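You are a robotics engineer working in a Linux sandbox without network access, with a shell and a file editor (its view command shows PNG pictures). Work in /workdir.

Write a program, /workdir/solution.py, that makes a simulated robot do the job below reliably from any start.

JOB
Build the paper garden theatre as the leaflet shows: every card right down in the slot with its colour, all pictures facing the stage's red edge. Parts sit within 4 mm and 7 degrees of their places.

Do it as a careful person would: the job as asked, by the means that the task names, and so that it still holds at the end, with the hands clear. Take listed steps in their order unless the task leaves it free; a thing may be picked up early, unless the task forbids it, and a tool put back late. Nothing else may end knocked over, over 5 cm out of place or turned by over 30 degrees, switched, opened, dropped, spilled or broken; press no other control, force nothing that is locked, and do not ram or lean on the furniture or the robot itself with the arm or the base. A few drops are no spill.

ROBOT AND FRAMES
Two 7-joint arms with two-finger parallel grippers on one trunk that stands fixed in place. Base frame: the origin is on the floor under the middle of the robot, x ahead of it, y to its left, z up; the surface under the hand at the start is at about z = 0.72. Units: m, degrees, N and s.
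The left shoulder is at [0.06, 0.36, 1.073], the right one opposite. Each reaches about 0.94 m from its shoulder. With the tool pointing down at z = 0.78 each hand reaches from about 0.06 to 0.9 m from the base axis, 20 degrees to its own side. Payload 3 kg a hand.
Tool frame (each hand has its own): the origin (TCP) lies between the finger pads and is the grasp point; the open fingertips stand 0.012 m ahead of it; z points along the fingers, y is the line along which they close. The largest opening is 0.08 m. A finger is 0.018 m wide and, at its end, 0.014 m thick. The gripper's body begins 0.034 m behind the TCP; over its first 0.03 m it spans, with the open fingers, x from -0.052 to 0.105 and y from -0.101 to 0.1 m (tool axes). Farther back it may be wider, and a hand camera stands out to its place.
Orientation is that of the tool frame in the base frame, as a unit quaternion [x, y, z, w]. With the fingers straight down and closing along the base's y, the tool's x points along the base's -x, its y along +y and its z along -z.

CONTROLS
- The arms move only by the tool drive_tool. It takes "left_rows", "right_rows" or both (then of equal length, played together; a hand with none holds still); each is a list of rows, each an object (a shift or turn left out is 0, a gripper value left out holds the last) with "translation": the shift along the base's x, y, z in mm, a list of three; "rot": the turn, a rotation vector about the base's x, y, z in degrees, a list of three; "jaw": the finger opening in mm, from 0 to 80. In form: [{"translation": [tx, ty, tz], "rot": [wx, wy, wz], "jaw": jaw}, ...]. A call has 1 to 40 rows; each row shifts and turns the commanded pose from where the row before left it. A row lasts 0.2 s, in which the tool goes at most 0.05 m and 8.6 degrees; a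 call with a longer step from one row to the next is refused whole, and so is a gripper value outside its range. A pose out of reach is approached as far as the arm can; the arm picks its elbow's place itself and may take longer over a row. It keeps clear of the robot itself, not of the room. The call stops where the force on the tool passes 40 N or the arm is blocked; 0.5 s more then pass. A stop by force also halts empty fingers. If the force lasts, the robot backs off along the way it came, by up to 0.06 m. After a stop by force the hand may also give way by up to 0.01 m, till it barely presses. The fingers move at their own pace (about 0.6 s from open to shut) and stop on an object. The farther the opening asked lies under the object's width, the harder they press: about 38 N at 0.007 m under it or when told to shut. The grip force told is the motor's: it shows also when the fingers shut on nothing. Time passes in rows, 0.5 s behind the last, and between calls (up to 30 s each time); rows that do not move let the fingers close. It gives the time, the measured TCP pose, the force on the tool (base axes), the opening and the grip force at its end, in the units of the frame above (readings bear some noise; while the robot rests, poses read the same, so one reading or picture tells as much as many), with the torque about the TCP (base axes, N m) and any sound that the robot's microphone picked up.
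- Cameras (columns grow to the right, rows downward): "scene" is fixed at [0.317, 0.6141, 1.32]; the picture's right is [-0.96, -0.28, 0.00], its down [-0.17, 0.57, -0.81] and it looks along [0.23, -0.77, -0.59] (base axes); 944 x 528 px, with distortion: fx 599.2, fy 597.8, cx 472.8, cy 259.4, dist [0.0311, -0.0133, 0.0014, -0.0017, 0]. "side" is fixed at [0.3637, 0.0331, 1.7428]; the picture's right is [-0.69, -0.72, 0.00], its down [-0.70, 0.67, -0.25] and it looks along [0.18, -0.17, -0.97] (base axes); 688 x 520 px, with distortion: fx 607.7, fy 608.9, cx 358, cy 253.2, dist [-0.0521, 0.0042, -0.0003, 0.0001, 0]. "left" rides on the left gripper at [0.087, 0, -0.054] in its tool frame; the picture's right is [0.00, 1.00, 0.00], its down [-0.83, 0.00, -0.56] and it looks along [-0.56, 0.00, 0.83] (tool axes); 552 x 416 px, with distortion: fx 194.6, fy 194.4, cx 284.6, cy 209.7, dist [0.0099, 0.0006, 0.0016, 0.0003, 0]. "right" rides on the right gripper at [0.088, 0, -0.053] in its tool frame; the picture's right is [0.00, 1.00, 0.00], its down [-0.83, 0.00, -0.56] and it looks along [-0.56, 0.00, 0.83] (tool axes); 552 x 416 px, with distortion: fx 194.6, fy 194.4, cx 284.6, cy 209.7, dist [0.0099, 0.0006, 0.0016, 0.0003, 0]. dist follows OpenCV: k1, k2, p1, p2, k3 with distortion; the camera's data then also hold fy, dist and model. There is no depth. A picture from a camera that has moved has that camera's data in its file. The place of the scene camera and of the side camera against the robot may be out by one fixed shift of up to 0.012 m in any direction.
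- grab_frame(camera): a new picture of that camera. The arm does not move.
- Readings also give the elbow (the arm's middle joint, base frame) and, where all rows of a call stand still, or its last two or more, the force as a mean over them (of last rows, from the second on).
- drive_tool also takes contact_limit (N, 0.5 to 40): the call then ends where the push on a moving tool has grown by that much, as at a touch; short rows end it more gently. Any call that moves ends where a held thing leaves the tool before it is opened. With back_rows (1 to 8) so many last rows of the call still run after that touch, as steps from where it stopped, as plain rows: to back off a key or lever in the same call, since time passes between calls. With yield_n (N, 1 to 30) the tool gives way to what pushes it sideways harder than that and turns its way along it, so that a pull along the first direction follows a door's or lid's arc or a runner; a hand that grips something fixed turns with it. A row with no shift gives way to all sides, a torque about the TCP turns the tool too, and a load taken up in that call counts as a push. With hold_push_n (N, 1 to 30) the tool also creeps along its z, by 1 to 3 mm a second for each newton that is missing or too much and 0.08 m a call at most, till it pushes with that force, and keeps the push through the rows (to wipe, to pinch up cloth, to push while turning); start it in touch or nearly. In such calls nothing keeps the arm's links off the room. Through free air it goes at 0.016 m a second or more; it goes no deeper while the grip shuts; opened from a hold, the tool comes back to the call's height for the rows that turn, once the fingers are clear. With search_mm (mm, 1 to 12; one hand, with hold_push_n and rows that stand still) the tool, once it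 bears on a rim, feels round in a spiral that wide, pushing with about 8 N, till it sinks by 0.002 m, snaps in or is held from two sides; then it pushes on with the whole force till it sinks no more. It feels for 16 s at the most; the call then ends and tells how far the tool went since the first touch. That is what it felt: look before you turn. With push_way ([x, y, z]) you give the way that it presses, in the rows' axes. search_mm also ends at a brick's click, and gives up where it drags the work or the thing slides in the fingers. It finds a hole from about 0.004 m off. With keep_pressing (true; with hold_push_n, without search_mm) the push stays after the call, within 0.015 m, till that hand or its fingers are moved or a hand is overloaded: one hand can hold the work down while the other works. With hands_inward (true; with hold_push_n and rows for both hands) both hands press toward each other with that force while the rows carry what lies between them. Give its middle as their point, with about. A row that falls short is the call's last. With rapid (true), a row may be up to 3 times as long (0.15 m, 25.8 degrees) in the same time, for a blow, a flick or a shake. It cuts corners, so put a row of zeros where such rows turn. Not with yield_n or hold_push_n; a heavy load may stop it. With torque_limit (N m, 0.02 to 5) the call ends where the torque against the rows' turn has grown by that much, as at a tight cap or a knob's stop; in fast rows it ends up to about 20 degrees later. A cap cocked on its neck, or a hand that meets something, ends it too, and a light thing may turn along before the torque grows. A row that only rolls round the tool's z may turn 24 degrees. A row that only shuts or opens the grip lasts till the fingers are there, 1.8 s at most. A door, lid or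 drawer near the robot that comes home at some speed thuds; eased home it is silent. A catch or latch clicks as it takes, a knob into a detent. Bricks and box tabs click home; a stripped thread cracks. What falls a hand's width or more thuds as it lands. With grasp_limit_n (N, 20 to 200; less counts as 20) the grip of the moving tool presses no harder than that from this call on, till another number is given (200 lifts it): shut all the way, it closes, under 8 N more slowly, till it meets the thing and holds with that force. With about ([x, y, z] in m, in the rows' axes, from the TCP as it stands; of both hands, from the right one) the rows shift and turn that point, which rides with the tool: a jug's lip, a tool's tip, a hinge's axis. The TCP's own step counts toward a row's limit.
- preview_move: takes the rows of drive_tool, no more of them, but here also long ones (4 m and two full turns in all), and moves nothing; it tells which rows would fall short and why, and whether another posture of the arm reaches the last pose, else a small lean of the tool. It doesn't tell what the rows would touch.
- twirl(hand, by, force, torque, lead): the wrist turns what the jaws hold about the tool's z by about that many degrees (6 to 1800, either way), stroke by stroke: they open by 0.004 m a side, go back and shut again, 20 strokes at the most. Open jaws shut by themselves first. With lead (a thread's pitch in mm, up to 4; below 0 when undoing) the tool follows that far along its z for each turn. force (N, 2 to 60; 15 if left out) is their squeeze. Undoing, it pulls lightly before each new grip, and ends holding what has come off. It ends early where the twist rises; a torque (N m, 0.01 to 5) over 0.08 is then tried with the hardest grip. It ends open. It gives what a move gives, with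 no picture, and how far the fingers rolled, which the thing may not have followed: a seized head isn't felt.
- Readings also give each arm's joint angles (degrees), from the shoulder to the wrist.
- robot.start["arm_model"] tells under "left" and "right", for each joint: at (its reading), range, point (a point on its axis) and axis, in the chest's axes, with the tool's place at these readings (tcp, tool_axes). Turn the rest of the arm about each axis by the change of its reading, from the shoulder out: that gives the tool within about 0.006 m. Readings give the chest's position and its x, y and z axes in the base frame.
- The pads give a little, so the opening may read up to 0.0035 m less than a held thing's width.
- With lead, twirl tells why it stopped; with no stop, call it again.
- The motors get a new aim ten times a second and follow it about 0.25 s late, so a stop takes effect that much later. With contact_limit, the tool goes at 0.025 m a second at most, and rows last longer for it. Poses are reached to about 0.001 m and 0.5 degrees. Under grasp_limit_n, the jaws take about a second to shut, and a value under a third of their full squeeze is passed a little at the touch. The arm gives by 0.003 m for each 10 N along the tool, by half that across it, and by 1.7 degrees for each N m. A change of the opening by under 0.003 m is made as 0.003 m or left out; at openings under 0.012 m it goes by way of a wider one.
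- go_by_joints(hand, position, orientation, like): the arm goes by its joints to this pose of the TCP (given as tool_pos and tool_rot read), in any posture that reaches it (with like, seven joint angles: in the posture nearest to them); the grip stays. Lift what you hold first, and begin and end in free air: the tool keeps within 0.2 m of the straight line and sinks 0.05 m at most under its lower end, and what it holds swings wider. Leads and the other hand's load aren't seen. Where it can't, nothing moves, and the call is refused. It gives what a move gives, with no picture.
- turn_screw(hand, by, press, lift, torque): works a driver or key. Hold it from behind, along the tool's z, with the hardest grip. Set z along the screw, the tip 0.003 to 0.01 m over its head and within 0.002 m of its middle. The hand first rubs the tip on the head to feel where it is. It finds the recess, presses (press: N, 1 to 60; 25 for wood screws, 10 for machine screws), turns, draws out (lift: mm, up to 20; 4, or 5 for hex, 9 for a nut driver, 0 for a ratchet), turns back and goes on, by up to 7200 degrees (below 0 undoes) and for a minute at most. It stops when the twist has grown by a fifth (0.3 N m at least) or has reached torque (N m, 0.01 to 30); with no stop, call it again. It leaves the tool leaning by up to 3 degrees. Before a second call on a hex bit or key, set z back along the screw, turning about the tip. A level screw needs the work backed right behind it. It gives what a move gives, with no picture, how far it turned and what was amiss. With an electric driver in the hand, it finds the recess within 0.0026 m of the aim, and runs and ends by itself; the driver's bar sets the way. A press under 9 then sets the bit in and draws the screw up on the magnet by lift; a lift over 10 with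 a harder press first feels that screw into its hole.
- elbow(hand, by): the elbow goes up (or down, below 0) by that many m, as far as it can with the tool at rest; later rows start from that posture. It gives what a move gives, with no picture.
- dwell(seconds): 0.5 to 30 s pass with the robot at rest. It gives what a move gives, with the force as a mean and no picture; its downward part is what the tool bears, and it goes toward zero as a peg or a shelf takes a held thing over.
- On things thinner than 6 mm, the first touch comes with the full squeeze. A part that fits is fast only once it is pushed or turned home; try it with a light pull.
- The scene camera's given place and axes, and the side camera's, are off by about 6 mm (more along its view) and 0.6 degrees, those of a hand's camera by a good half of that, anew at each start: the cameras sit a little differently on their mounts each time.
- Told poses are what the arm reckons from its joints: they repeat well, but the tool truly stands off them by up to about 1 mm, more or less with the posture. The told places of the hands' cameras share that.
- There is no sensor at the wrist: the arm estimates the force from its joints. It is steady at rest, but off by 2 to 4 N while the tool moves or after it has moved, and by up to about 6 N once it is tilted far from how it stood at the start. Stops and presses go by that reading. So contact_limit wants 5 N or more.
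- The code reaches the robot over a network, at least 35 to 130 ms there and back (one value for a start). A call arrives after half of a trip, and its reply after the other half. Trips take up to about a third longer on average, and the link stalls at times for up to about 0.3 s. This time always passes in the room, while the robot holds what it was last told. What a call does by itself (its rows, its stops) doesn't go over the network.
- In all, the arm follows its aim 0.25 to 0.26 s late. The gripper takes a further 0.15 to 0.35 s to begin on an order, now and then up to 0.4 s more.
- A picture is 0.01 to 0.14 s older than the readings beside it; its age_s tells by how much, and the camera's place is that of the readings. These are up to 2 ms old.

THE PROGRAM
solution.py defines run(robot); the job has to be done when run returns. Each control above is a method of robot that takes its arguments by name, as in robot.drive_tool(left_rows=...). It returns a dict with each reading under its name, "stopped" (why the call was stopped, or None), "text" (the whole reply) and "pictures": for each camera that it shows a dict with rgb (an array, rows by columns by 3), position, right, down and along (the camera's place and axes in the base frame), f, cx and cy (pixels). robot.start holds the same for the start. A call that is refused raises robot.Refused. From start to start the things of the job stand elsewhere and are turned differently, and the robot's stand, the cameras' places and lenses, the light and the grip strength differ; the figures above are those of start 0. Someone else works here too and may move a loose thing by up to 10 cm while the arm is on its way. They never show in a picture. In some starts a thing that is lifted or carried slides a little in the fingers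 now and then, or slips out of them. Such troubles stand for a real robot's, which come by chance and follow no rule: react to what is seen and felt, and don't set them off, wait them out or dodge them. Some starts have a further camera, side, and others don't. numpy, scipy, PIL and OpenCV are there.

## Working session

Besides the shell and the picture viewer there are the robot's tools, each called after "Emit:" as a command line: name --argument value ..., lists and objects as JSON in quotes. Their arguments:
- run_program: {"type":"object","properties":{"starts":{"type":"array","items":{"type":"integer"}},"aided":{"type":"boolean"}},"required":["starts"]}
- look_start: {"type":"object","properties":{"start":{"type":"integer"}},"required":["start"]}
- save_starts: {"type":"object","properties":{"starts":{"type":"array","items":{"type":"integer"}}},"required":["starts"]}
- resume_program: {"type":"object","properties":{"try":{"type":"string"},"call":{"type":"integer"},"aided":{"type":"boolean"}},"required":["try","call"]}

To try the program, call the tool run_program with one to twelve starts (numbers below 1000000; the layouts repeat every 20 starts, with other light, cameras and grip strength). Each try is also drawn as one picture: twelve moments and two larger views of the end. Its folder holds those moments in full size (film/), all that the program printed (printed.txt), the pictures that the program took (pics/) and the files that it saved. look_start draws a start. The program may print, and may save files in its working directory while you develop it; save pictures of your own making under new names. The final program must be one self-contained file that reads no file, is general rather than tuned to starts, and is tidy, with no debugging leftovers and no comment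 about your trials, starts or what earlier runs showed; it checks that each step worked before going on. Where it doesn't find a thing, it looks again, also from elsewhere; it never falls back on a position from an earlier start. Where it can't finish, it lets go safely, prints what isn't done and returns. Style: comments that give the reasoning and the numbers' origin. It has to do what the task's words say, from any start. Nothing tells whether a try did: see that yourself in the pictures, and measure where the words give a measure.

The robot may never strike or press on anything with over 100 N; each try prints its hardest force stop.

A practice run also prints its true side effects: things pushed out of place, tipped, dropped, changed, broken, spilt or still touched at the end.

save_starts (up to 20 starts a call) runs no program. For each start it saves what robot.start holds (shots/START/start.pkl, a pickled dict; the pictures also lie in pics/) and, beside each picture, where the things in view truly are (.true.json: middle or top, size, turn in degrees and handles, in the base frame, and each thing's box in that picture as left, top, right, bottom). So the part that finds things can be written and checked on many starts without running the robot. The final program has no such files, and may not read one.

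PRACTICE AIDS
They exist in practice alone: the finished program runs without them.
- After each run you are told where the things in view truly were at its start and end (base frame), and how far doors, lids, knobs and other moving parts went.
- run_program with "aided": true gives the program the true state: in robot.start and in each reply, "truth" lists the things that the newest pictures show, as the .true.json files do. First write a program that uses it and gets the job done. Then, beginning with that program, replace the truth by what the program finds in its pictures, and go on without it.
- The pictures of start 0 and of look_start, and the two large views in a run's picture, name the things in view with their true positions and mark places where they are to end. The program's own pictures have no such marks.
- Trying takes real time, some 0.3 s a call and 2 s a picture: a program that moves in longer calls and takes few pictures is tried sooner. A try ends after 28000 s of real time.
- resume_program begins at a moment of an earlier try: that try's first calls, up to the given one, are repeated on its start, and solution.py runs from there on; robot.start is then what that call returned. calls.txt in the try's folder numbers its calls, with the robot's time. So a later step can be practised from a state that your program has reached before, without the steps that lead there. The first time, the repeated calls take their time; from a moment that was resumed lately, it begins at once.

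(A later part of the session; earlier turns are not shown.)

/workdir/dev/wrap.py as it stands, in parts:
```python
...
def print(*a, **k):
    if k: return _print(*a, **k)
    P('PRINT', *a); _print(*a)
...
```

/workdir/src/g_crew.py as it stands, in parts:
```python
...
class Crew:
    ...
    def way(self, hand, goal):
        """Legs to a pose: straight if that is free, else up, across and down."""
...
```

Emit:
run_program --starts '[1,2,3,8,9,14]' --aided true

```text
start 1: the program ran to its end; ended at 1488 s after 852 calls; force stops 0; side effects: none; picture: runs/017_start1/film.png
truly, at the start (base frame, m): card rose middle [0.615, -0.16, 0.756], turned -90.0 degrees; card tulip middle [0.615, -0.228, 0.757], turned -90.0 degrees; card daisy middle [0.615, -0.296, 0.757], turned -90.0 degrees; card lupin middle [0.615, -0.364, 0.758], turned -90.0 degrees; card toadstool middle [0.69, -0.16, 0.75], turned -90.0 degrees; card bird middle [0.69, -0.228, 0.753], turned -90.0 degrees; card butterfly middle [0.69, -0.296, 0.756], turned -90.0 degrees; card watering can middle [0.69, -0.364, 0.747], turned -90.0 degrees; card clipped tree middle [0.765, -0.16, 0.758], turned -90.0 degrees; card gate middle [0.765, -0.228, 0.749], turned -90.0 degrees; card backdrop middle [0.842, 0.18, 0.782], turned -90.0 degrees; card arch middle [0.668, 0.18, 0.782], turned -90.0 degrees; card arch middle [0.784, 0.18, 0.782], turned -90.0 degrees; card arch middle [0.61, 0.18, 0.782], turned -90.0 degrees; card arch middle [0.726, 0.18, 0.782], turned -90.0 degrees; card comb middle [0.73, 0.295, 0.742], turned 0.0 degrees
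truly, at the end (base frame, m): card rose middle [0.715, -0.064, 0.76], turned -90.0 degrees; card tulip middle [0.745, -0.059, 0.761], turned -90.0 degrees; card daisy middle [0.745, 0.012, 0.761], turned -90.0 degrees; card lupin middle [0.775, 0.004, 0.762], turned -90.0 degrees; card toadstool middle [0.682, 0.021, 0.754], turned -90.0 degrees; card bird middle [0.805, -0.04, 0.757], turned -90.0 degrees; card butterfly middle [0.775, -0.05, 0.76], turned -90.0 degrees; card watering can middle [0.692, -0.369, 0.747], turned -90.0 degrees; card clipped tree middle [0.805, -0.007, 0.762], turned -90.0 degrees; card gate middle [0.736, -0.139, 0.742], turned 90.0 degrees; card backdrop middle [0.82, -0.023, 0.786], turned -90.0 degrees; card arch middle [0.667, 0.176, 0.788], turned -90.0 degrees; card arch middle [0.76, -0.024, 0.786], turned -90.0 degrees; card arch middle [0.732, -0.023, 0.787], turned -90.0 degrees; card arch middle [0.7, -0.024, 0.786], turned -90.0 degrees; card comb middle [0.729, 0.291, 0.742], turned 0.0 degrees
Not done: watering can, gate, green arch, right comb, left comb, sign

start 2: the program ran to its end; ended at 1354 s after 765 calls; force stops 0; side effects: none; picture: runs/017_start2/film.png
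truly, at the start (base frame, m): card rose middle [0.565, -0.36, 0.756], turned -90.0 degrees; card tulip middle [0.565, -0.428, 0.757], turned -90.0 degrees; card daisy middle [0.565, -0.496, 0.757], turned -90.0 degrees; card lupin middle [0.565, -0.564, 0.758], turned -90.0 degrees; card toadstool middle [0.64, -0.36, 0.75], turned -90.0 degrees; card bird middle [0.64, -0.428, 0.753], turned -90.0 degrees; card butterfly middle [0.64, -0.496, 0.756], turned -90.0 degrees; card watering can middle [0.64, -0.564, 0.747], turned -90.0 degrees; card clipped tree middle [0.715, -0.36, 0.758], turned -90.0 degrees; card gate middle [0.715, -0.428, 0.749], turned -90.0 degrees; card backdrop middle [0.792, -0.02, 0.782], turned -90.0 degrees; card arch middle [0.618, -0.02, 0.782], turned -90.0 degrees; card arch middle [0.734, -0.02, 0.782], turned -90.0 degrees; card arch middle [0.56, -0.02, 0.782], turned -90.0 degrees; card arch middle [0.676, -0.02, 0.782], turned -90.0 degrees; card comb middle [0.68, 0.095, 0.742], turned 0.0 degrees
truly, at the end (base frame, m): card rose middle [0.665, -0.261, 0.76], turned -90.0 degrees; card tulip middle [0.695, -0.256, 0.761], turned -90.0 degrees; card daisy middle [0.694, -0.184, 0.761], turned -90.0 degrees; card lupin middle [0.724, -0.192, 0.762], turned -90.0 degrees; card toadstool middle [0.632, -0.175, 0.754], turned -90.0 degrees; card bird middle [0.691, -0.346, 0.727], turned -19.0 degrees; card butterfly middle [0.725, -0.246, 0.76], turned -90.0 degrees; card watering can middle [0.639, -0.461, 0.741], turned -99.0 degrees; card clipped tree middle [0.755, -0.204, 0.762], turned -90.0 degrees; card gate middle [0.665, -0.219, 0.753], turned -90.0 degrees; card backdrop middle [0.77, -0.22, 0.786], turned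 -90.0 degrees; card arch middle [0.74, -0.22, 0.786], turned -90.0 degrees; card arch middle [0.71, -0.22, 0.786], turned -90.0 degrees; card arch middle [0.68, -0.22, 0.786], turned -90.0 degrees; card arch middle [0.65, -0.22, 0.786], turned -90.0 degrees; card comb middle [0.71, -0.164, 0.839], turned 0.0 degrees
Not done: bird, watering can

start 3: the program ran to its end; ended at 1624 s after 894 calls; force stops 0; side effects: none; picture: runs/017_start3/film.png
truly, at the start (base frame, m): card rose middle [0.615, -0.31, 0.756], turned -90.0 degrees; card tulip middle [0.615, -0.378, 0.757], turned -90.0 degrees; card daisy middle [0.615, -0.446, 0.757], turned -90.0 degrees; card lupin middle [0.615, -0.514, 0.758], turned -90.0 degrees; card toadstool middle [0.69, -0.31, 0.75], turned -90.0 degrees; card bird middle [0.69, -0.378, 0.753], turned -90.0 degrees; card butterfly middle [0.69, -0.446, 0.756], turned -90.0 degrees; card watering can middle [0.69, -0.514, 0.747], turned -90.0 degrees; card clipped tree middle [0.765, -0.31, 0.758], turned -90.0 degrees; card gate middle [0.765, -0.378, 0.749], turned -90.0 degrees; card backdrop middle [0.842, 0.03, 0.782], turned -90.0 degrees; card arch middle [0.668, 0.03, 0.782], turned -90.0 degrees; card arch middle [0.784, 0.03, 0.782], turned -90.0 degrees; card arch middle [0.61, 0.03, 0.782], turned -90.0 degrees; card arch middle [0.726, 0.03, 0.782], turned -90.0 degrees; card comb middle [0.73, 0.145, 0.742], turned 0.0 degrees
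truly, at the end (base frame, m): card rose middle [0.716, -0.213, 0.76], turned -90.0 degrees; card tulip middle [0.746, -0.208, 0.761], turned -89.0 degrees; card daisy middle [0.666, -0.288, 0.727], turned -40.0 degrees; card lupin middle [0.776, -0.144, 0.762], turned -90.0 degrees; card toadstool middle [0.692, -0.31, 0.75], turned -90.0 degrees; card bird middle [0.806, -0.188, 0.757], turned -90.0 degrees; card butterfly middle [0.776, -0.198, 0.76], turned -90.0 degrees; card watering can middle [0.683, -0.222, 0.751], turned -90.0 degrees; card clipped tree middle [0.806, -0.155, 0.762], turned -90.0 degrees; card gate middle [0.727, -0.332, 0.727], turned -90.0 degrees; card backdrop middle [0.843, 0.031, 0.782], turned -90.0 degrees; card arch middle [0.791, -0.171, 0.786], turned -90.0 degrees; card arch middle [0.761, -0.172, 0.786], turned -90.0 degrees; card arch middle [0.731, -0.172, 0.786], turned -90.0 degrees; card arch middle [0.701, -0.172, 0.786], turned -90.0 degrees; card comb middle [0.731, 0.162, 0.735], turned 0.0 degrees
Not done: daisy, toadstool, gate, backdrop, left comb, sign

start 8: the program ran to its end; ended at 1468 s after 798 calls; force stops 0; side effects: none; picture: runs/017_start8/film.png
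truly, at the start (base frame, m): card rose middle [0.415, -0.31, 0.756], turned -90.0 degrees; card tulip middle [0.415, -0.378, 0.757], turned -90.0 degrees; card daisy middle [0.415, -0.446, 0.757], turned -90.0 degrees; card lupin middle [0.415, -0.514, 0.758], turned -90.0 degrees; card toadstool middle [0.49, -0.31, 0.75], turned -90.0 degrees; card bird middle [0.49, -0.378, 0.753], turned -90.0 degrees; card butterfly middle [0.49, -0.446, 0.756], turned -90.0 degrees; card watering can middle [0.49, -0.514, 0.747], turned -90.0 degrees; card clipped tree middle [0.565, -0.31, 0.758], turned -90.0 degrees; card gate middle [0.565, -0.378, 0.749], turned -90.0 degrees; card backdrop middle [0.642, 0.03, 0.782], turned -90.0 degrees; card arch middle [0.468, 0.03, 0.782], turned -90.0 degrees; card arch middle [0.584, 0.03, 0.782], turned -90.0 degrees; card arch middle [0.41, 0.03, 0.782], turned -90.0 degrees; card arch middle [0.526, 0.03, 0.782], turned -90.0 degrees; card comb middle [0.53, 0.145, 0.742], turned 0.0 degrees
truly, at the end (base frame, m): card rose middle [0.416, -0.31, 0.756], turned -90.0 degrees; card tulip middle [0.482, -0.348, 0.727], turned 91.0 degrees; card daisy middle [0.545, -0.133, 0.761], turned -90.0 degrees; card lupin middle [0.575, -0.143, 0.762], turned -90.0 degrees; card toadstool middle [0.482, -0.124, 0.754], turned -90.0 degrees; card bird middle [0.546, -0.342, 0.727], turned -94.0 degrees; card butterfly middle [0.536, -0.413, 0.727], turned -90.0 degrees; card watering can middle [0.483, -0.22, 0.751], turned -90.0 degrees; card clipped tree middle [0.605, -0.153, 0.762], turned -90.0 degrees; card gate middle [0.516, -0.17, 0.753], turned -90.0 degrees; card backdrop middle [0.621, -0.169, 0.786], turned -90.0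 degrees; card arch middle [0.591, -0.169, 0.786], turned -90.0 degrees; card arch middle [0.561, -0.17, 0.786], turned -90.0 degrees; card arch middle [0.531, -0.17, 0.786], turned -90.0 degrees; card arch middle [0.501, -0.17, 0.786], turned -90.0 degrees; card comb middle [0.561, -0.114, 0.839], turned 0.0 degrees
Not done: bird, butterfly, tulip, toadstool, rose

start 9: the program ran to its end; ended at 1760 s after 995 calls; force stops 0; side effects: none; picture: runs/017_start9/film.png
truly, at the start (base frame, m): card rose middle [0.515, -0.36, 0.756], turned -90.0 degrees; card tulip middle [0.515, -0.428, 0.757], turned -90.0 degrees; card daisy middle [0.515, -0.496, 0.757], turned -90.0 degrees; card lupin middle [0.515, -0.564, 0.758], turned -90.0 degrees; card toadstool middle [0.59, -0.36, 0.75], turned -90.0 degrees; card bird middle [0.59, -0.428, 0.753], turned -90.0 degrees; card butterfly middle [0.59, -0.496, 0.756], turned -90.0 degrees; card watering can middle [0.59, -0.564, 0.747], turned -90.0 degrees; card clipped tree middle [0.665, -0.36, 0.758], turned -90.0 degrees; card gate middle [0.665, -0.428, 0.749], turned -90.0 degrees; card backdrop middle [0.742, -0.02, 0.782], turned -90.0 degrees; card arch middle [0.568, -0.02, 0.782], turned -90.0 degrees; card arch middle [0.684, -0.02, 0.782], turned -90.0 degrees; card arch middle [0.51, -0.02, 0.782], turned -90.0 degrees; card arch middle [0.626, -0.02, 0.782], turned -90.0 degrees; card comb middle [0.63, 0.095, 0.742], turned 0.0 degrees
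truly, at the end (base frame, m): card rose middle [0.615, -0.26, 0.76], turned -90.0 degrees; card tulip middle [0.57, -0.397, 0.727], turned -89.0 degrees; card daisy middle [0.645, -0.183, 0.761], turned -90.0 degrees; card lupin middle [0.675, -0.192, 0.762], turned -90.0 degrees; card toadstool middle [0.582, -0.174, 0.754], turned -90.0 degrees; card bird middle [0.705, -0.236, 0.757], turned -90.0 degrees; card butterfly middle [0.675, -0.246, 0.76], turned -90.0 degrees; card watering can middle [0.581, -0.27, 0.751], turned -90.0 degrees; card clipped tree middle [0.705, -0.204, 0.762], turned -90.0 degrees; card gate middle [0.615, -0.22, 0.753], turned -90.0 degrees; card backdrop middle [0.719, -0.22, 0.786], turned -90.0 degrees; card arch middle [0.69, -0.22, 0.786], turned -90.0 degrees; card arch middle [0.66, -0.22, 0.786], turned -90.0 degrees; card arch middle [0.552, -0.112, 0.759], turned -116.0 degrees; card arch middle [0.6, -0.22, 0.786], turned 90.0 degrees; card comb middle [0.659, -0.164, 0.839], turned 0.0 degrees
the right hand doesn't get there
Not done: tulip, purple arch

start 14: the program ran to its end; ended at 2357 s after 1128 calls; force stops 6, the hardest at 56 N; side effects: none; picture: runs/017_start14/film.png
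truly, at the start (base frame, m): card rose middle [0.415, -0.16, 0.756], turned -90.0 degrees; card tulip middle [0.415, -0.228, 0.757], turned -90.0 degrees; card daisy middle [0.415, -0.296, 0.757], turned -90.0 degrees; card lupin middle [0.415, -0.364, 0.758], turned -90.0 degrees; card toadstool middle [0.49, -0.16, 0.75], turned -90.0 degrees; card bird middle [0.49, -0.228, 0.753], turned -90.0 degrees; card butterfly middle [0.49, -0.296, 0.756], turned -90.0 degrees; card watering can middle [0.49, -0.364, 0.747], turned -90.0 degrees; card clipped tree middle [0.565, -0.16, 0.758], turned -90.0 degrees; card gate middle [0.565, -0.228, 0.749], turned -90.0 degrees; card backdrop middle [0.642, 0.18, 0.782], turned -90.0 degrees; card arch middle [0.468, 0.18, 0.782], turned -90.0 degrees; card arch middle [0.584, 0.18, 0.782], turned -90.0 degrees; card arch middle [0.41, 0.18, 0.782], turned -90.0 degrees; card arch middle [0.526, 0.18, 0.782], turned -90.0 degrees; card comb middle [0.53, 0.295, 0.742], turned 0.0 degrees
truly, at the end (base frame, m): card rose middle [0.37, -0.157, 0.756], turned -93.0 degrees; card tulip middle [0.367, -0.226, 0.757], turned -93.0 degrees; card daisy middle [0.363, -0.294, 0.757], turned -93.0 degrees; card lupin middle [0.36, -0.362, 0.758], turned -93.0 degrees; card toadstool middle [0.445, -0.162, 0.75], turned -93.0 degrees; card bird middle [0.441, -0.23, 0.753], turned -93.0 degrees; card butterfly middle [0.535, -0.052, 0.76], turned -93.0 degrees; card watering can middle [0.435, -0.366, 0.747], turned -93.0 degrees; card clipped tree middle [0.567, -0.012, 0.762], turned -93.0 degrees; card gate middle [0.516, -0.233, 0.749], turned -93.0 degrees; card backdrop middle [0.503, 0.172, 0.782], turned -93.0 degrees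; card arch middle [0.411, 0.182, 0.784], turned -93.0 degrees; card arch middle [0.556, 0.173, 0.782], turned -93.0 degrees; card arch middle [0.381, 0.182, 0.783], turned -93.0 degrees; card arch middle [0.497, 0.175, 0.783], turned -93.0 degrees; card comb middle [0.518, 0.29, 0.742], turned -3.0 degrees
the left hand was stopped on its way
Not done: bird, lupin, tulip, daisy, watering can, toadstool, rose, gate, backdrop, green arch, yellow arch, purple arch, pink arch, right comb, left comb, sign
```

```bash
cd /workdir; cat > dev/dig.py <<'E'
import re,sys,glob
run=int(sys.argv[1])
for d in ([f'/workdir/runs/{run:03d}_start{s}' for s in sys.argv[2:]] or sorted(glob.glob(f'/workdir/runs/{run:03d}_*'))):
    print('==',d[-10:]); cur=[]; bad=False
    for l in open(d+'/log.txt'):
        m=re.match(r'\[(\d+) \d+s \d+r\]\s+(.*)',l)
        if not m: print(l.rstrip()[:150]); continue
        c,t=m[1],m[2]
        if t.startswith('route'):
            hs=re.findall(r'(left|right)\(.*?w(\d+)',t); cur.append('R'+'>'.join(h[0]+w for h,w in hs))
        elif t.startswith('measure'):
            q=re.match(r'measure (\d+) .*?(NONE|\]) e.*err \[(.*?)\].*tilt (\d+)',t)
            if q:
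                e=max(abs(float(x)) for x in q[3].split())
                if q[2]=='NONE' or e>2.5: cur.append(f"m{q[1]}{'N' if q[2]=='NONE' else ''}:{e:.0f}")
                elif q[4]!='0' and not any(x==f't{q[4]}' for x in cur): cur.append(f't{q[4]}')
        elif t.startswith(('TROUBLE','PRINT')):
            t=re.sub(r'TROUBLE |PRINT |the | from where.*|; looking again| on their way.*','',t); cur.append(f'@{c}<{t}>'); bad=True
        elif t.startswith('INJECT'): cur.append('INJ')
        elif t.startswith('took'): cur.append('took')
        elif t.startswith('sink'): cur.append('s'+t.split()[1].split('.')[0])
        elif t.startswith('STOP') and 'changed by' not in t: cur.append(f'@{c}STOP:'+('block' if 'blocked' in t else 'slip' if 'left the' in t else 'force' if 'passed' in t else t[30:70])); bad=True
        elif t.startswith('register') and 'False' in t: cur.append('noreg')
        elif t.startswith(('HOME','GIVEUP')):
            if bad or len(cur)>5: print(' ',t,':',re.sub(r'<[a-z ]+ slipped out of \w+ hand>','<slip>',' '.join(cur))[:420])
            cur=[]; bad=False
        elif t.startswith('END'): print(' ',t,' '.join(cur)[:200])
E
python3 dev/dig.py 17
```

```text
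== 017_start1
  GIVEUP watering can : Rr3 took INJ @295<slip> m35:203 Rr3 m36:206 Rr3 m37:206 s1 @331<watering can sticks> Rr3 m38:205 m39:205 s1 @349<watering can sticks> Rr3 m40:206 m41:205 s1 @367<watering can sticks>
  GIVEUP gate : Rr3 took INJ @446<slip> m52:110 @464<there is no way to get gate>
  GIVEUP green arch : Rl3 took s11 @530<right hand doesn't get there> s11 Rr3 t6 Rr3 took @558STOP:slip @558<slip> m62:27 Rl3 m63:26 m64:27 @591<grip on green arch is 9.9 mm wide, not 3.0> Rl3 m65N:27 @596<green arch is not where it was>
  HOME pink arch : Rl3 took INJ @683<slip> Rl3 took s0
  GIVEUP right comb : Rl3 m81:45 m82:45 took INJ @757<slip> m83:20 @773<there is no way to get right comb>
  GIVEUP left comb : @773<there is no way to get left comb>
  GIVEUP sign : Rr3 Rr3 s3 @793<sign sticks> Rr3 Rr3 took s0 @823<sign is 2.1 mm and 25.1 degrees off> Rr3 Rr3 @837<grip on sign is 0.0 mm wide, not 3.0> Rr3 Rl3 @848<sign is not where it was>
  END 488 MB 279 cpu @852<Not done: watering can, gate, green arch, right comb, left comb, sign>
== 17_start14
  GIVEUP bird : Rr3 took INJ @124<slip> m14:179 Rr3>l3 m15N:179 @145<bird is not where it was> m16:246 @162<there is no way to get bird>
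  GIVEUP lupin : Rr3 @224<right hand doesn't get there> Rr3 m25N:53 @230<lupin is not where it was> m26N:162 m27N:150 @264<right hand has no free way> m28:227 @295<there is no way to get lupin>
  GIVEUP tulip : Rr3 @304STOP:force @304<right hand was stopped on its way> Rr3 @305STOP:force @305<right hand was stopped on its way> Rr3 @307STOP:force @307<right hand was stopped on its way> Rr3 @308STOP:force @308<right hand was stopped on its way>
  GIVEUP daisy : Rl3 m29N:615 @317<daisy is not where it was> m30:468 @336<there is no way to get daisy>
  GIVEUP watering can : Rr3 m31N:53 @348<watering can is not where it was> m32N:208 m33N:199 m34N:200 m35N:152 m36N:220 m37N:218 m38N:212 m39:148 @437<there is no way to get watering can>
  GIVEUP toadstool : Rr3 m40N:40 @443<toadstool is not where it was> m41:156 Rr3>l3 m42:156 Rr3>l3>r3 m43:154 @477<grip on toadstool is 0.0 mm wide, not 3.0> Rr3>l3>r3 m44:163 @482<there is no way to get toadstool>
  GIVEUP rose : Rr3 m45N:39 @486<rose is not where it was> m46N:156 m47:152 Rr3 m48N:152 @515<rose is not where it was> m49:110 Rr3>l3 m50:114 Rl3>r3 m51:117 @549<there is no way to get rose>
  GIVEUP gate : @549<there is no way to get gate>
  GIVEUP backdrop : Rl3 Rl3 took noreg @573<stage is not where it was> s-0 Rl3 took noreg @600<stage is not where it was> s-0 Rl3 took noreg @627<stage is not where it was> @630STOP:force @630<left hand was stopped on its way> Rl3 m61:30 Rl3 m62:21 @648<slip>
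  GIVEUP green arch : Rl3 Rl3 took noreg @666<stage is not where it was> s11 Rl3 Rl3 took noreg @692<stage is not where it was> s0 Rl3 took noreg @719<stage is not where it was> s12 Rl3 m72N:30 @732<green arch is not where it was>
  GIVEUP yellow arch : Rl3 t2 Rl3 @749<grip on yellow arch is 10.7 mm wide, not 3.0> Rl3 m75:5 Rl3 m76:5 @764<grip on yellow arch is 9.0 mm wide, not 3.0> Rl3 m77:5 Rl3 m78:8 @779<grip on yellow arch is 6.3 mm wide, not 3.0> Rl3 m79:4 Rl3 m80:5 @794<grip on yellow arch is 6.3 mm wide, not 3.0>
  GIVEUP purple arch : Rl3 t2 Rr3 @818<grip on purple arch is 8.8 mm wide, not 3.0> Rr3 @833<grip on purple arch is 9.7 mm wide, not 3.0> Rr3 @848<grip on purple arch is 9.2 mm wide, not 3.0> Rr3 Rr3 @863<grip on purple arch is 9.2 mm wide, not 3.0>
  GIVEUP pink arch : Rl3 m90:6 Rl3 t2 @881<grip on pink arch is 6.9 mm wide, not 3.0> Rl3 @896<grip on pink arch is 7.1 mm wide, not 3.0> Rl3 @911<grip on pink arch is 6.7 mm wide, not 3.0> Rl3 Rl3 @926<grip on pink arch is 6.1 mm wide, not 3.0>
  GIVEUP right comb : Rl3 m98:44 Rl3 m99:44 @943<fingers met something> Rl3 m100:44 m101:44 @958<fingers met something> Rl3 m102:44 m103:44 @973<fingers met something> Rl3 m104:44 m105:44 @988<fingers met something>
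  GIVEUP left comb : Rl3 m106:14 Rl3 took noreg @1008<stage is not where it was> @1012STOP:force s10 Rl3 Rl3 @1029<fingers met something> Rl3 @1044<fingers met something> Rl3 @1059<fingers met something>
  GIVEUP sign : Rr3 Rr3 @1076<grip on sign is 0.0 mm wide, not 3.0> Rr3 @1082<sign is not where it was> Rr3 Rr3 @1114<fingers met something> Rr3 Rr3 @1126<fingers met something>
  END 510 MB 671 cpu @1128<Not done: bird, lupin, tulip, daisy, watering can, toadstool, rose, gate, backdrop, green arch, yellow arch, purple arch, pink arch, right comb, left comb, sign>
== 017_start2
  GIVEUP bird : Rr3 took INJ @111<slip> m11:114 Rr3>l3>r3 m12:111 @132<there is no way to get bird>
  HOME tree : Rr3 @145<fingers met something> Rr3 took s0
  GIVEUP watering can : Rr3 Rr3 took INJ @316<slip> m37N:157 m38:163 Rr3>l3>r3 m39N:163 @346<watering can is not where it was> m40N:207 m41:223 @369<there is no way to get watering can>
  HOME green arch : Rr3 took INJ @513<slip> m60N:126 m61N:117 Rr3 took s1
  HOME right comb : Rr3 m79:46 m80:46 took s3 m82:370
  END 426 MB 267 cpu @765<Not done: bird, watering can>
== 017_start3
  GIVEUP daisy : Rr3 took INJ @267<slip> m31:106 Rr3>l3>r3 m32N:106 @289<daisy is not where it was> m33:108 @308<there is no way to get daisy>
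  GIVEUP toadstool : Rr3 took INJ @362<slip> m40N:109 m41N:107 m42N:136 m43N:132 m44N:119 m45N:97 m46N:54 m47N:97 m48N:60 m49:167 @459<there is no way to get toadstool>
  GIVEUP gate : Rr3 took INJ @508<slip> m56:153 Rr3>l3>r3 m57:156 @531<there is no way to get gate>
  GIVEUP backdrop : Rr3 @546<fingers met something> Rr3 @560<fingers met something> Rr3 @574<fingers met something> Rr3 @588<fingers met something>
  HOME right comb : Rr3 m82:46 m83:46 took s2 m85:371
  GIVEUP left comb : Rl3 took INJ @767<slip> t118 @783<there is no way to get left comb>
  GIVEUP sign : Rr3 Rr3 s2 @803<sign sticks> Rr3 Rr3 took s1 @834<sign is 18.6 mm and 17.3 degrees off> Rr3 took s1 @864<sign is 14.7 mm and 11.8 degrees off> Rr3 Rr3 took s1 @892<sign is 12.7 mm and 10.2 degrees off>
  END 421 MB 392 cpu @894<Not done: daisy, toadstool, gate, backdrop, left comb, sign>
== 017_start8
  GIVEUP bird : Rr3 took INJ @105<slip> @118<right hand finds no place to look from> m11:148 Rr3>l3 m12:151 @142<there is no way to get bird>
  GIVEUP butterfly : Rr3 took INJ @186<slip> m19N:206 m20N:192 m21N:160 m22:240 @230<there is no way to get butterfly>
  HOME lupin : Rr3 took INJ @252<slip> Rr3 took s0 t1
  GIVEUP tulip : Rr3 Rr3 took INJ @324<slip> t90 @342<there is no way to get tulip>
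  GIVEUP toadstool : Rr3 took INJ @420<slip> m43:79 @440<there is no way to get toadstool>
  GIVEUP rose : Rl3 @447<left hand has no free way> Rl3 @451<left hand has no free way> Rl3 @454<left hand has no free way> Rl3 @457<left hand has no free way>
  HOME backdrop : Rr3 m52:3 Rr3 took s0 m55:3
  HOME purple arch : Rr3 took INJ @610<slip> Rr3 took s1 t3
  HOME right comb : Rr3 m75:46 m76:46 took s1 m78:370
  END 462 MB 353 cpu @798<Not done: bird, butterfly, tulip, toadstool, rose>
== 017_start9
  HOME lupin : Rr3 Rr3 s0 @200<lupin sticks> Rr3 Rr3 took s0
  GIVEUP tulip : Rr3 took INJ @252<slip> t90 @269<there is no way to get tulip>
  HOME daisy : Rr3 took INJ @285<slip> Rr3 took s1
  HOME backdrop : Rr3 m53:6 Rr3 m54:5 took INJ @469<slip> Rr3 took s0 t3
  GIVEUP purple arch : Rr3 Rr3 took INJ @602<slip> m70N:89 m71N:22 m72N:130 m73N:76 m74N:73 m75N:76 m76:25 @669<there is no way to get purple arch>
  HOME pink arch : Rr3 t2 took s26 @697<left hand doesn't get there> @702<right hand doesn't get there> Rr3 m80:8 Rr3 m81:11 @719<slip> t82 Rl20>r3 @751STOP:slip @751<slip> Rl20>r3 took t25 took s0
  HOME right comb : Rr3 m92:46 m93:46 took INJ @845<slip> m94:94 Rl32>r3 m95:95 m96:95 took m97:262 m98:262 took s2 m100:371
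  END 430 MB 374 cpu @995<Not done: tulip, purple arch>
```

```bash
cd /workdir; ls; ls dev src runs; wc -l src/*.py; cat dev/mk.sh
```

```text
__pycache__
dev
pics
runs
shots
solution.py
src
start0
v
dev:
M0.pkl
M7.pkl
M7b.pkl
M7c.pkl
base.py
cal0.py
common.py
dig.py
drop.py
e1.py
e2.py
e3.py
e4.py
e5.py
e6.py
ed.py
flat.pkl
h.py
kin.py
lib.py
m1.py
m2.py
m3.py
m4.py
m5.py
m6.py
mk.sh
q.pkl
salt.py
t1.py
t10.py
t11.py
t12.py
t13.py
t2.py
t3.py
t4.py
t5.py
t6.py
t7.py
t8.py
t9.py
v0.py
wrap.py

runs:
002_start14
003_start0
004_start0
005_start0
005_start10
005_start11
005_start12
005_start14
005_start16
005_start17
005_start19
005_start4
005_start5
005_start7
005_start8
006_start0
006_start17
007_start29
007_start3
007_start41
007_start54
007_start8
008_start12
009_start0
009_start1
010_start0
010_start1
011_start1
012_start1
013_start1
014_start1
014_start14
014_start17
014_start2
014_start8
014_start9
015_start14
017_start1
017_start14
017_start2
017_start3
017_start8
017_start9

src:
a_geom.py
b_kit.py
c_vision.py
d_room.py
e_grips.py
f_hand.py
g_crew.py
h_route.py
i_job.py
   84 src/a_geom.py
  276 src/b_kit.py
  274 src/c_vision.py
   92 src/d_room.py
   66 src/e_grips.py
  155 src/f_hand.py
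  331 src/g_crew.py
  139 src/h_route.py
  230 src/i_job.py
 1647 total
#!/bin/bash
# mk.sh [extra dev files]: builds solution.py
cd /workdir; cat src/[0a-z]_*.py "$@" > solution.py; python3 -m py_compile solution.py; wc -l solution.py
```

```bash
cd /workdir; cat src/a_geom.py src/b_kit.py
```

```text
import itertools
from collections import namedtuple

import cv2
import numpy as np
from scipy.optimize import least_squares, linear_sum_assignment
from scipy.spatial.transform import Rotation

# ---------------------------------------------------------------------------
# Poses
# ---------------------------------------------------------------------------


def pose(position=(0, 0, 0), axes=None):
    """A 4 x 4 pose, or a stack of them from stacks of positions and axes."""
    axes = np.eye(3) if axes is None else np.asarray(axes)
    out = np.zeros(np.broadcast_shapes(np.shape(position)[:-1], axes.shape[:-2]) + (4, 4))
    out[..., :3, :3], out[..., :3, 3], out[..., 3, 3] = axes, position, 1
    return out


def shift(x=0.0, y=0.0, z=0.0):
    return pose(np.stack(np.broadcast_arrays(x, y, z), -1))


def turn(x=0.0, y=0.0, z=0.0):
    """A turn by a rotation vector in degrees."""
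    vectors = np.stack(np.broadcast_arrays(x, y, z), -1)
    axes = Rotation.from_rotvec(vectors.reshape(-1, 3), degrees=True).as_matrix()
    return pose(axes=axes.reshape(vectors.shape + (3,)))


def inverse(a):
    axes = np.swapaxes(a[..., :3, :3], -1, -2)
    return pose(-(axes @ a[..., :3, 3:])[..., 0], axes)


def place(a, points):
    """A point or a list of points as a pose, or each of a stack of poses, places them."""
    origin = a[..., :3, 3] if np.ndim(points) == 1 else a[..., None, :3, 3]
    return np.asarray(points, float) @ np.swapaxes(a[..., :3, :3], -1, -2) + origin


def step(six):
    """Three shifts and three turns as a pose."""
    six = np.moveaxis(six, -1, 0)
    return shift(*six[:3]) @ turn(*six[3:])


def six_of(a):
    turned = Rotation.from_matrix(a[..., :3, :3]).as_rotvec(degrees=True)
    return np.concatenate([a[..., :3, 3], turned], -1)


def norm(v):
    return np.linalg.norm(v, axis=-1)


def dot(a, b):
    return (a * b).sum(-1)


def unit(v):
    return v / np.maximum(norm(v), 1e-9)[..., None]


def arccos(c):
    return np.degrees(np.arccos(np.clip(c, -1, 1)))


def wrapped(degrees):
    return (degrees + 180) % 360 - 180


def angle_between(a, b):
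    return arccos(((a[..., :3, :3] * b[..., :3, :3]).sum((-1, -2)) - 1) / 2)


def distance_between(a, b):
    return norm(a[..., :3, 3] - b[..., :3, 3])


def grid(*ranges):
    return np.stack(np.meshgrid(*ranges, indexing="ij"), -1).reshape(-1, len(ranges))


# ---------------------------------------------------------------------------
# The kit. Sizes and colours are the printed kit's own, measured on its cards.
# A card's frame: x to the right as its picture is seen, y up from its foot,
# z out of the picture. The stage's frame: origin on its top in the middle of
# the third long slot, x away from the red edge, z up.
# ---------------------------------------------------------------------------

CARD = 3.0            # thickness of every card
TAB = 13.0            # the tab that goes into a slot
STAGE_HEIGHT = 17.0   # the stage's top over the board
BOARD = 6.0           # the board's top over the table
RASTER = 4            # cells per mm of a drawn shape

CREAM, WOOD, LAWN = (235, 226, 204), (177, 146, 109), (175, 190, 144)
LEAF, BARK = (88, 140, 78), (116, 80, 58)


def oval(x, y, a, b=None, angle=0.0, start=0.0, end=360.0):
    t = np.radians(np.linspace(start, end, 33))
    points = np.c_[a * np.cos(t), (b or a) * np.sin(t), 0 * t]
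    return place(turn(z=angle), points)[:, :2] + (x, y)


def box(x0, x1, y0, y1):
    return np.array([(x0, y0), (x1, y0), (x1, y1), (x0, y1)], float)


def mirrored(half):
    half = np.array(half, float)
    return np.vstack([half, half[::-1] * (-1, 1)])


def petals(y, count, first, ring, a, b):
    angles = first + np.arange(count) * 360 / count
    return [oval(ring * np.cos(np.radians(t)), y + ring * np.sin(np.radians(t)), a, b, t)
            for t in angles]


def notch(x, y, depth, mouth):
    """A 3.6 mm cut with a chamfered mouth; depth above 0 cuts upward."""
    way, lip = np.sign(depth), mouth / 2 - 1.8
    return mirrored([(mouth / 2, -way), (mouth / 2, 0), (1.8, way * lip), (1.8, depth)]) + (x, y)


def along_edge(ring, spacing):
    """Evenly spaced points on a closed line, and its direction at each."""
    ring = np.vstack([ring, ring[:1]])
    run = np.r_[0, np.cumsum(np.linalg.norm(np.diff(ring, axis=0), axis=1))]
    count = max(int(run[-1] / spacing), 4)
    at = (np.arange(count) + 0.5) * run[-1] / count
    sides = np.minimum(np.searchsorted(run, at), len(ring) - 1)
    points = np.c_[np.interp(at, run, ring[:, 0]), np.interp(at, run, ring[:, 1])]
    return points, unit(ring[sides] - ring[sides - 1])


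def chroma(rgb):
    """Colour without brightness: red against green, yellow against blue."""
    r, g, b = np.moveaxis(np.log(np.asarray(rgb, np.float32) + 12), -1, 0)
    return np.stack([r - g, (r + g) / 2 - b], -1)


class Shape:
    """A flat shape of some thickness, with a picture on its +z face."""

    def __init__(self, plain, cuts=(), paint=(), border=0.0, lines=(), colour=CREAM,
                 back=CREAM, faces=(-CARD / 2, CARD / 2)):
        self.faces, self.back = faces, chroma(back)
        self.corner = np.vstack(list(plain) + [s for _, art in paint for s in art]).min(0) - 12
        size = self.cell(np.vstack(list(plain) + [s for _, art in paint for s in art]).max(0) + 12)
        solid = np.zeros(size[::-1].astype(int), np.uint8)
        picture = np.full(solid.shape + (3,), colour, np.uint8)
        for ink, art in paint:
            self.fill(picture, art, ink)
            self.fill(solid, art, 1)
        # A small card is cut out round its figure, leaving a border, above the tab.
        self.lines = list(lines) + (self.rings_of(solid) if border else [])
        solid = np.uint8(cv2.distanceTransform(1 - solid, cv2.DIST_L2, 5) < border * RASTER)
        solid[:int(self.cell((0, TAB))[1] + 0.5)] = 0
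        self.fill(solid, plain, 1)
        cv2.drawContours(solid, cv2.findContours(solid, cv2.RETR_EXTERNAL, 1)[0], -1, 1, -1)
        self.fill(solid, cuts, 0)
        self.rings = self.rings_of(solid)
        self.distance = (cv2.distanceTransform(1 - solid, cv2.DIST_L2, 5)
                         - cv2.distanceTransform(solid, cv2.DIST_L2, 5)) / RASTER
        self.low, self.high = np.vstack(self.rings).min(0), np.vstack(self.rings).max(0)
        self.middle = np.r_[(self.low + self.high) / 2, np.mean(faces)]
        self.span = np.linalg.norm(self.high - self.low)
        self.radius = np.hypot(self.span, faces[1] - faces[0]) / 2
        self.edges = {"coarse": self.edge_points(self.span / 16),
                      "fine": self.edge_points(min(self.span / 45, 3.0))}
        spots = self.inner_points(np.sqrt(solid.sum() / 45) / RASTER, 1.0)
        cells = self.cell(spots).astype(int)
        self.spots, self.colours = spots, chroma(picture[cells[:, 1], cells[:, 0]])
        # Points on the rims, for clearances.
        rim = np.vstack([along_edge(ring, 4.0)[0] for ring in self.rings])
        levels = np.linspace(*faces, 2 + int((faces[1] - faces[0]) / 10))
        self.skin = np.vstack([np.c_[rim, np.full(len(rim), z)] for z in levels])

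    def cell(self, points):
        return (np.asarray(points) - self.corner) * RASTER

    def fill(self, image, polygons, value):
        for polygon in polygons:
            cv2.fillPoly(image, [np.round(16 * (self.cell(polygon) - 0.5)).astype(np.int32)],
                         value, shift=4)

    def rings_of(self, image):
        return [(cv2.approxPolyDP(ring, 1.0, True)[:, 0] + 0.5) / RASTER + self.corner
                for ring in cv2.findContours(image, cv2.RETR_LIST, 1)[0] if len(ring) > 10 * RASTER]

    def outside(self, points):
        """Distance of points from the outline, in its plane; below 0 inside."""
        cells = self.cell(points[..., :2])
        near = np.clip(cells, 0, np.array(self.distance.shape[::-1]) - 1)
        return (self.distance[near[..., 1].astype(int), near[..., 0].astype(int)]
                + np.linalg.norm(cells - near, axis=-1) / RASTER)

    def gap(self, points):
        """Distance of points from the solid."""
        return np.maximum(self.outside(points), np.maximum(self.faces[0] - points[..., 2],
                                                           points[..., 2] - self.faces[1]))

    def inner_points(self, spacing, margin):
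        points = grid(*(np.arange(a + spacing / 2, b, spacing) for a, b in zip(self.low, self.high)))
        return points[self.outside(points) < -margin]

    def edge_points(self, spacing):
        """Points and directions of the cut edge and of printed lines, and which are printed."""
        walks = [along_edge(ring, spacing) for ring in self.rings + self.lines]
        printed = [np.full(len(w[0]), i >= len(self.rings)) for i, w in enumerate(walks)]
        return (np.vstack([w[0] for w in walks]), np.vstack([w[1] for w in walks]),
                np.concatenate(printed))


def figure(*paint):
    foot = mirrored([(6.8, 0), (8, 2), (8, TAB), (10, TAB), (10, TAB + 3)])
    return Shape([foot], paint=paint, border=1.5)


def flower(*head):
    stalk = [box(-1.9, 1.9, 12, 40), oval(-6.1, 24.6, 9.3, 4, -56), oval(6.1, 26.2, 9.9, 4, 56)]
    return figure((LEAF, stalk), *head)


def wide_card(colour, window=None, paint=()):
    outline = mirrored([(58.5, 0), (60, 2.5), (60, TAB), (72, TAB), (72, 113)])
    cuts = [notch(x, 113, -8, 7) for x in (-56, 56)]
    if window:
        half, top = window
        cuts.append(np.vstack([[(-half, 20), (half, 20)], oval(0, 62, half, top - 62, end=180)]))
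    return Shape([outline], cuts, paint, colour=colour)


def comb():
    cuts = [notch(x, 0, 11, 12) for x in range(-60, 61, 30)] + [notch(x, 32, -8, 7) for x in (-69, 69)]
    return Shape([box(-76, 76, 0, 32)], cuts, colour=(125, 62, 62), back=(125, 62, 62))


class Block:
    """A plain box that is only kept clear of and not looked for."""

    def __init__(self, x0, x1, y0, y1, z0, z1):
        self.low, self.high, self.faces = np.array([x0, y0]), np.array([x1, y1]), (z0, z1)
        first, last = np.array([x0, y0, z0]), np.array([x1, y1, z1])
        self.middle, self.half = (first + last) / 2, (last - first) / 2
        self.radius = norm(self.half)
        self.skin = np.vstack([grid(*(np.linspace(a, b, min(2 + int((b - a) / 8), 20) if i == edge else 2)
                                      for i, (a, b) in enumerate(zip(first, last))))
                               for edge in range(3)])

    def outside(self, points):
        return (np.abs(points[..., :2] - self.middle[:2]) - self.half[:2]).max(-1)

    def gap(self, points):
        beyond = np.abs(points - self.middle) - self.half
        return norm(np.maximum(beyond, 0)) + np.minimum(beyond.max(-1), 0)


# A card that stands on the stage's top with its picture toward the red edge.
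UPRIGHT = pose(axes=[[0, 0, -1], [-1, 0, 0], [0, 1, 0]])


class Thing:
    """A shape and where it is; for a part also where it belongs."""

    def __init__(self, name, shape, seat=None, entry=TAB, where=None):
        self.name, self.shape, self.pose = name, shape, where
        self.seat = seat      # its place in the stage's frame
        self.entry = entry    # how far it sinks from the first touch to its seat
        self.last = None      # where a lost part was last known to be


def kit_parts():
    """The parts in the leaflet's order; each slot is the one with the part's colour."""
    cards = [
        ("bird", 45, -17, figure(
            (BARK, [box(-3.9, 3.9, TAB, 32)]),
            ((66, 108, 175), [oval(0, 39, 9.9, 7.9, 15), oval(6.9, 48, 5.3),
                              [(-15, 49), (-15, 41.7), (-9.4, 37), (-8.7, 42.4)]]),
            ((228, 158, 60), [[(10.6, 50), (14.7, 48.4), (10.6, 46.5)]]))),
        ("tree", 45, 16, figure(
            ((176, 98, 62), [mirrored([(6, TAB), (7.9, 24)])]),
            (BARK, [box(-1.8, 1.8, 24, 38)]),
            ((58, 112, 58), [oval(0, 49.1, 12.8)]))),
        ("butterfly", 15, -26, flower(
            ((214, 116, 42), [oval(s * 8.4, 52.8, 8, 5.7, s * 45) for s in (-1, 1)]
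             + [oval(s * 6.2, 42, 5.2, 4.2, -s * 45) for s in (-1, 1)]),
            ((62, 46, 38), [oval(0, 47.3, 1.7, 8.8)]))),
        ("lupin", 15, 27, flower(
            ((128, 88, 160), [mirrored([(8, 32), (10.2, 36), (4.6, 60.5), (3, 62)])]))),
        ("tulip", -15, -36, flower(
            ((218, 176, 50), [oval(s * 5.1, 49.4, 5.5, 10.8, -s * 12) for s in (-1, 0, 1)]))),
        ("daisy", -15, 36, flower(
            ((240, 238, 232), petals(48.2, 10, 0, 7.5, 5.5, 2.9)),
            ((218, 170, 45), [oval(0, 48.2, 3.9)]))),
        ("watering can", -78, -50, figure(
            ((62, 150, 150), [box(-9, 7, TAB, 40), oval(-9, 28.2, 6.1, 6.7), oval(13, 37.2, 2.2),
                              [(7, 19.5), (15, 36.3), (11, 38), (7, 28)]]))),
        ("toadstool", -78, 45, figure(
            ((218, 200, 156), [box(-6, 6, TAB, 32)]),
            ((175, 68, 60), [oval(0, 31.2, 15, end=180)]))),
        ("rose", -45, -41, flower(
            ((212, 126, 148), petals(47.2, 5, 90, 6.7, 5.8, 5.8) + [oval(0, 47.2, 5)]))),
        ("gate", -45, 0, figure(
            ((140, 94, 58), [mirrored([(3.3, TAB), (3.3, 40), (0, 44.6)]) + (x, 0)
                             for x in (-11.4, -3.8, 3.8, 11.4)]))),
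        ("backdrop", 60, 0, wide_card((165, 198, 222), paint=[
            ((140, 180, 105), [box(-72, 72, 0, 54)])])),
        ("green arch", 30, 0, wide_card((140, 185, 120), (37, 87))),
        ("yellow arch", 0, 0, wide_card((232, 208, 110), (44, 91))),
        ("purple arch", -30, 0, wide_card((180, 152, 205), (52, 94))),
        ("pink arch", -60, 0, wide_card((235, 160, 175), (59, 98))),
    ]
    parts = [Thing(name, shape, shift(x, y, -TAB) @ UPRIGHT) for name, x, y, shape in cards]
    # The wide cards stand 100 mm over the stage. A comb's 11 mm notches go into
    # their 8 mm ones, and the sign's 8 mm notches into the combs' 8 mm ones.
    for name, y in (("right comb", -56), ("left comb", 56)):
        parts.append(Thing(name, comb(), shift(0, y, 80.5) @ turn(z=90) @ UPRIGHT, entry=19.5))
    sign = Shape([box(-69, 69, 0, 22), oval(0, 22, 50, 18, end=180)],
                 [notch(x, 0, 8, 7) for x in (-56, 56)],
                 [((215, 110, 125), [oval(x, 13, 7) for x in (-39, 39)] + [oval(0, 29, 5)])],
                 lines=[oval(x, 13, 7) for x in (-39, 39)])
    return parts + [Thing("sign", sign, shift(-69, 0, 96.5) @ UPRIGHT, entry=16.0)]


def stage_shape(parts):
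    """The stage with its coloured dots, which lie symmetric and so measure best."""
    dots = []
    for part in parts:
        x, y = part.seat[:2, 3]
        if part.entry == TAB and part.shape.span > 100:
            dots += [oval(x, -71, 5.3), oval(x, 71, 5.3)]
        elif part.entry == TAB:
            dots.append(oval(x - 8, y, 4.2))
    return Shape([box(-95, 75, -80, 80)], lines=dots, colour=LAWN, faces=(-STAGE_HEIGHT, 0))


# The gripper, in its tool frame, from the robot's description; a finger thickens
# from 14 mm at its pad toward its root. Profiles are drawn in the tool's y and z.
PROFILE = pose(axes=[[0, 0, 1], [1, 0, 0], [0, 1, 0]])
SIDES = turn(z=[0, 180])
FINGERTIP = 12.0
FINGER = Shape([[(0, FINGERTIP), (14, FINGERTIP), (14, -4), (24, -20), (29, -34), (0, -34)]],
               faces=(-9.5, 9.5))
PALM = Block(-101, 101, -100, -34, -33, 33)
BRACKETS = Block(-32, 32, -95, -34, -52, 105)
WRIST = Block(-60, 60, -270, -100, -60, 60)
PAD = np.array([(x, 0, z) for x in (-7, -3.5, 0, 3.5, 7) for z in (-3, 0, 3, 6, 9)], float)


def gripper(tool, jaw):
    """The solids of a gripper; its camera sits inside the last one."""
    fingers = [Thing("finger", FINGER, where=tool @ side @ shift(y=jaw / 2) @ PROFILE) for side in SIDES]
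    return fingers + [Thing("hand", shape, where=tool @ PROFILE) for shape in (PALM, WRIST, BRACKETS)]
```

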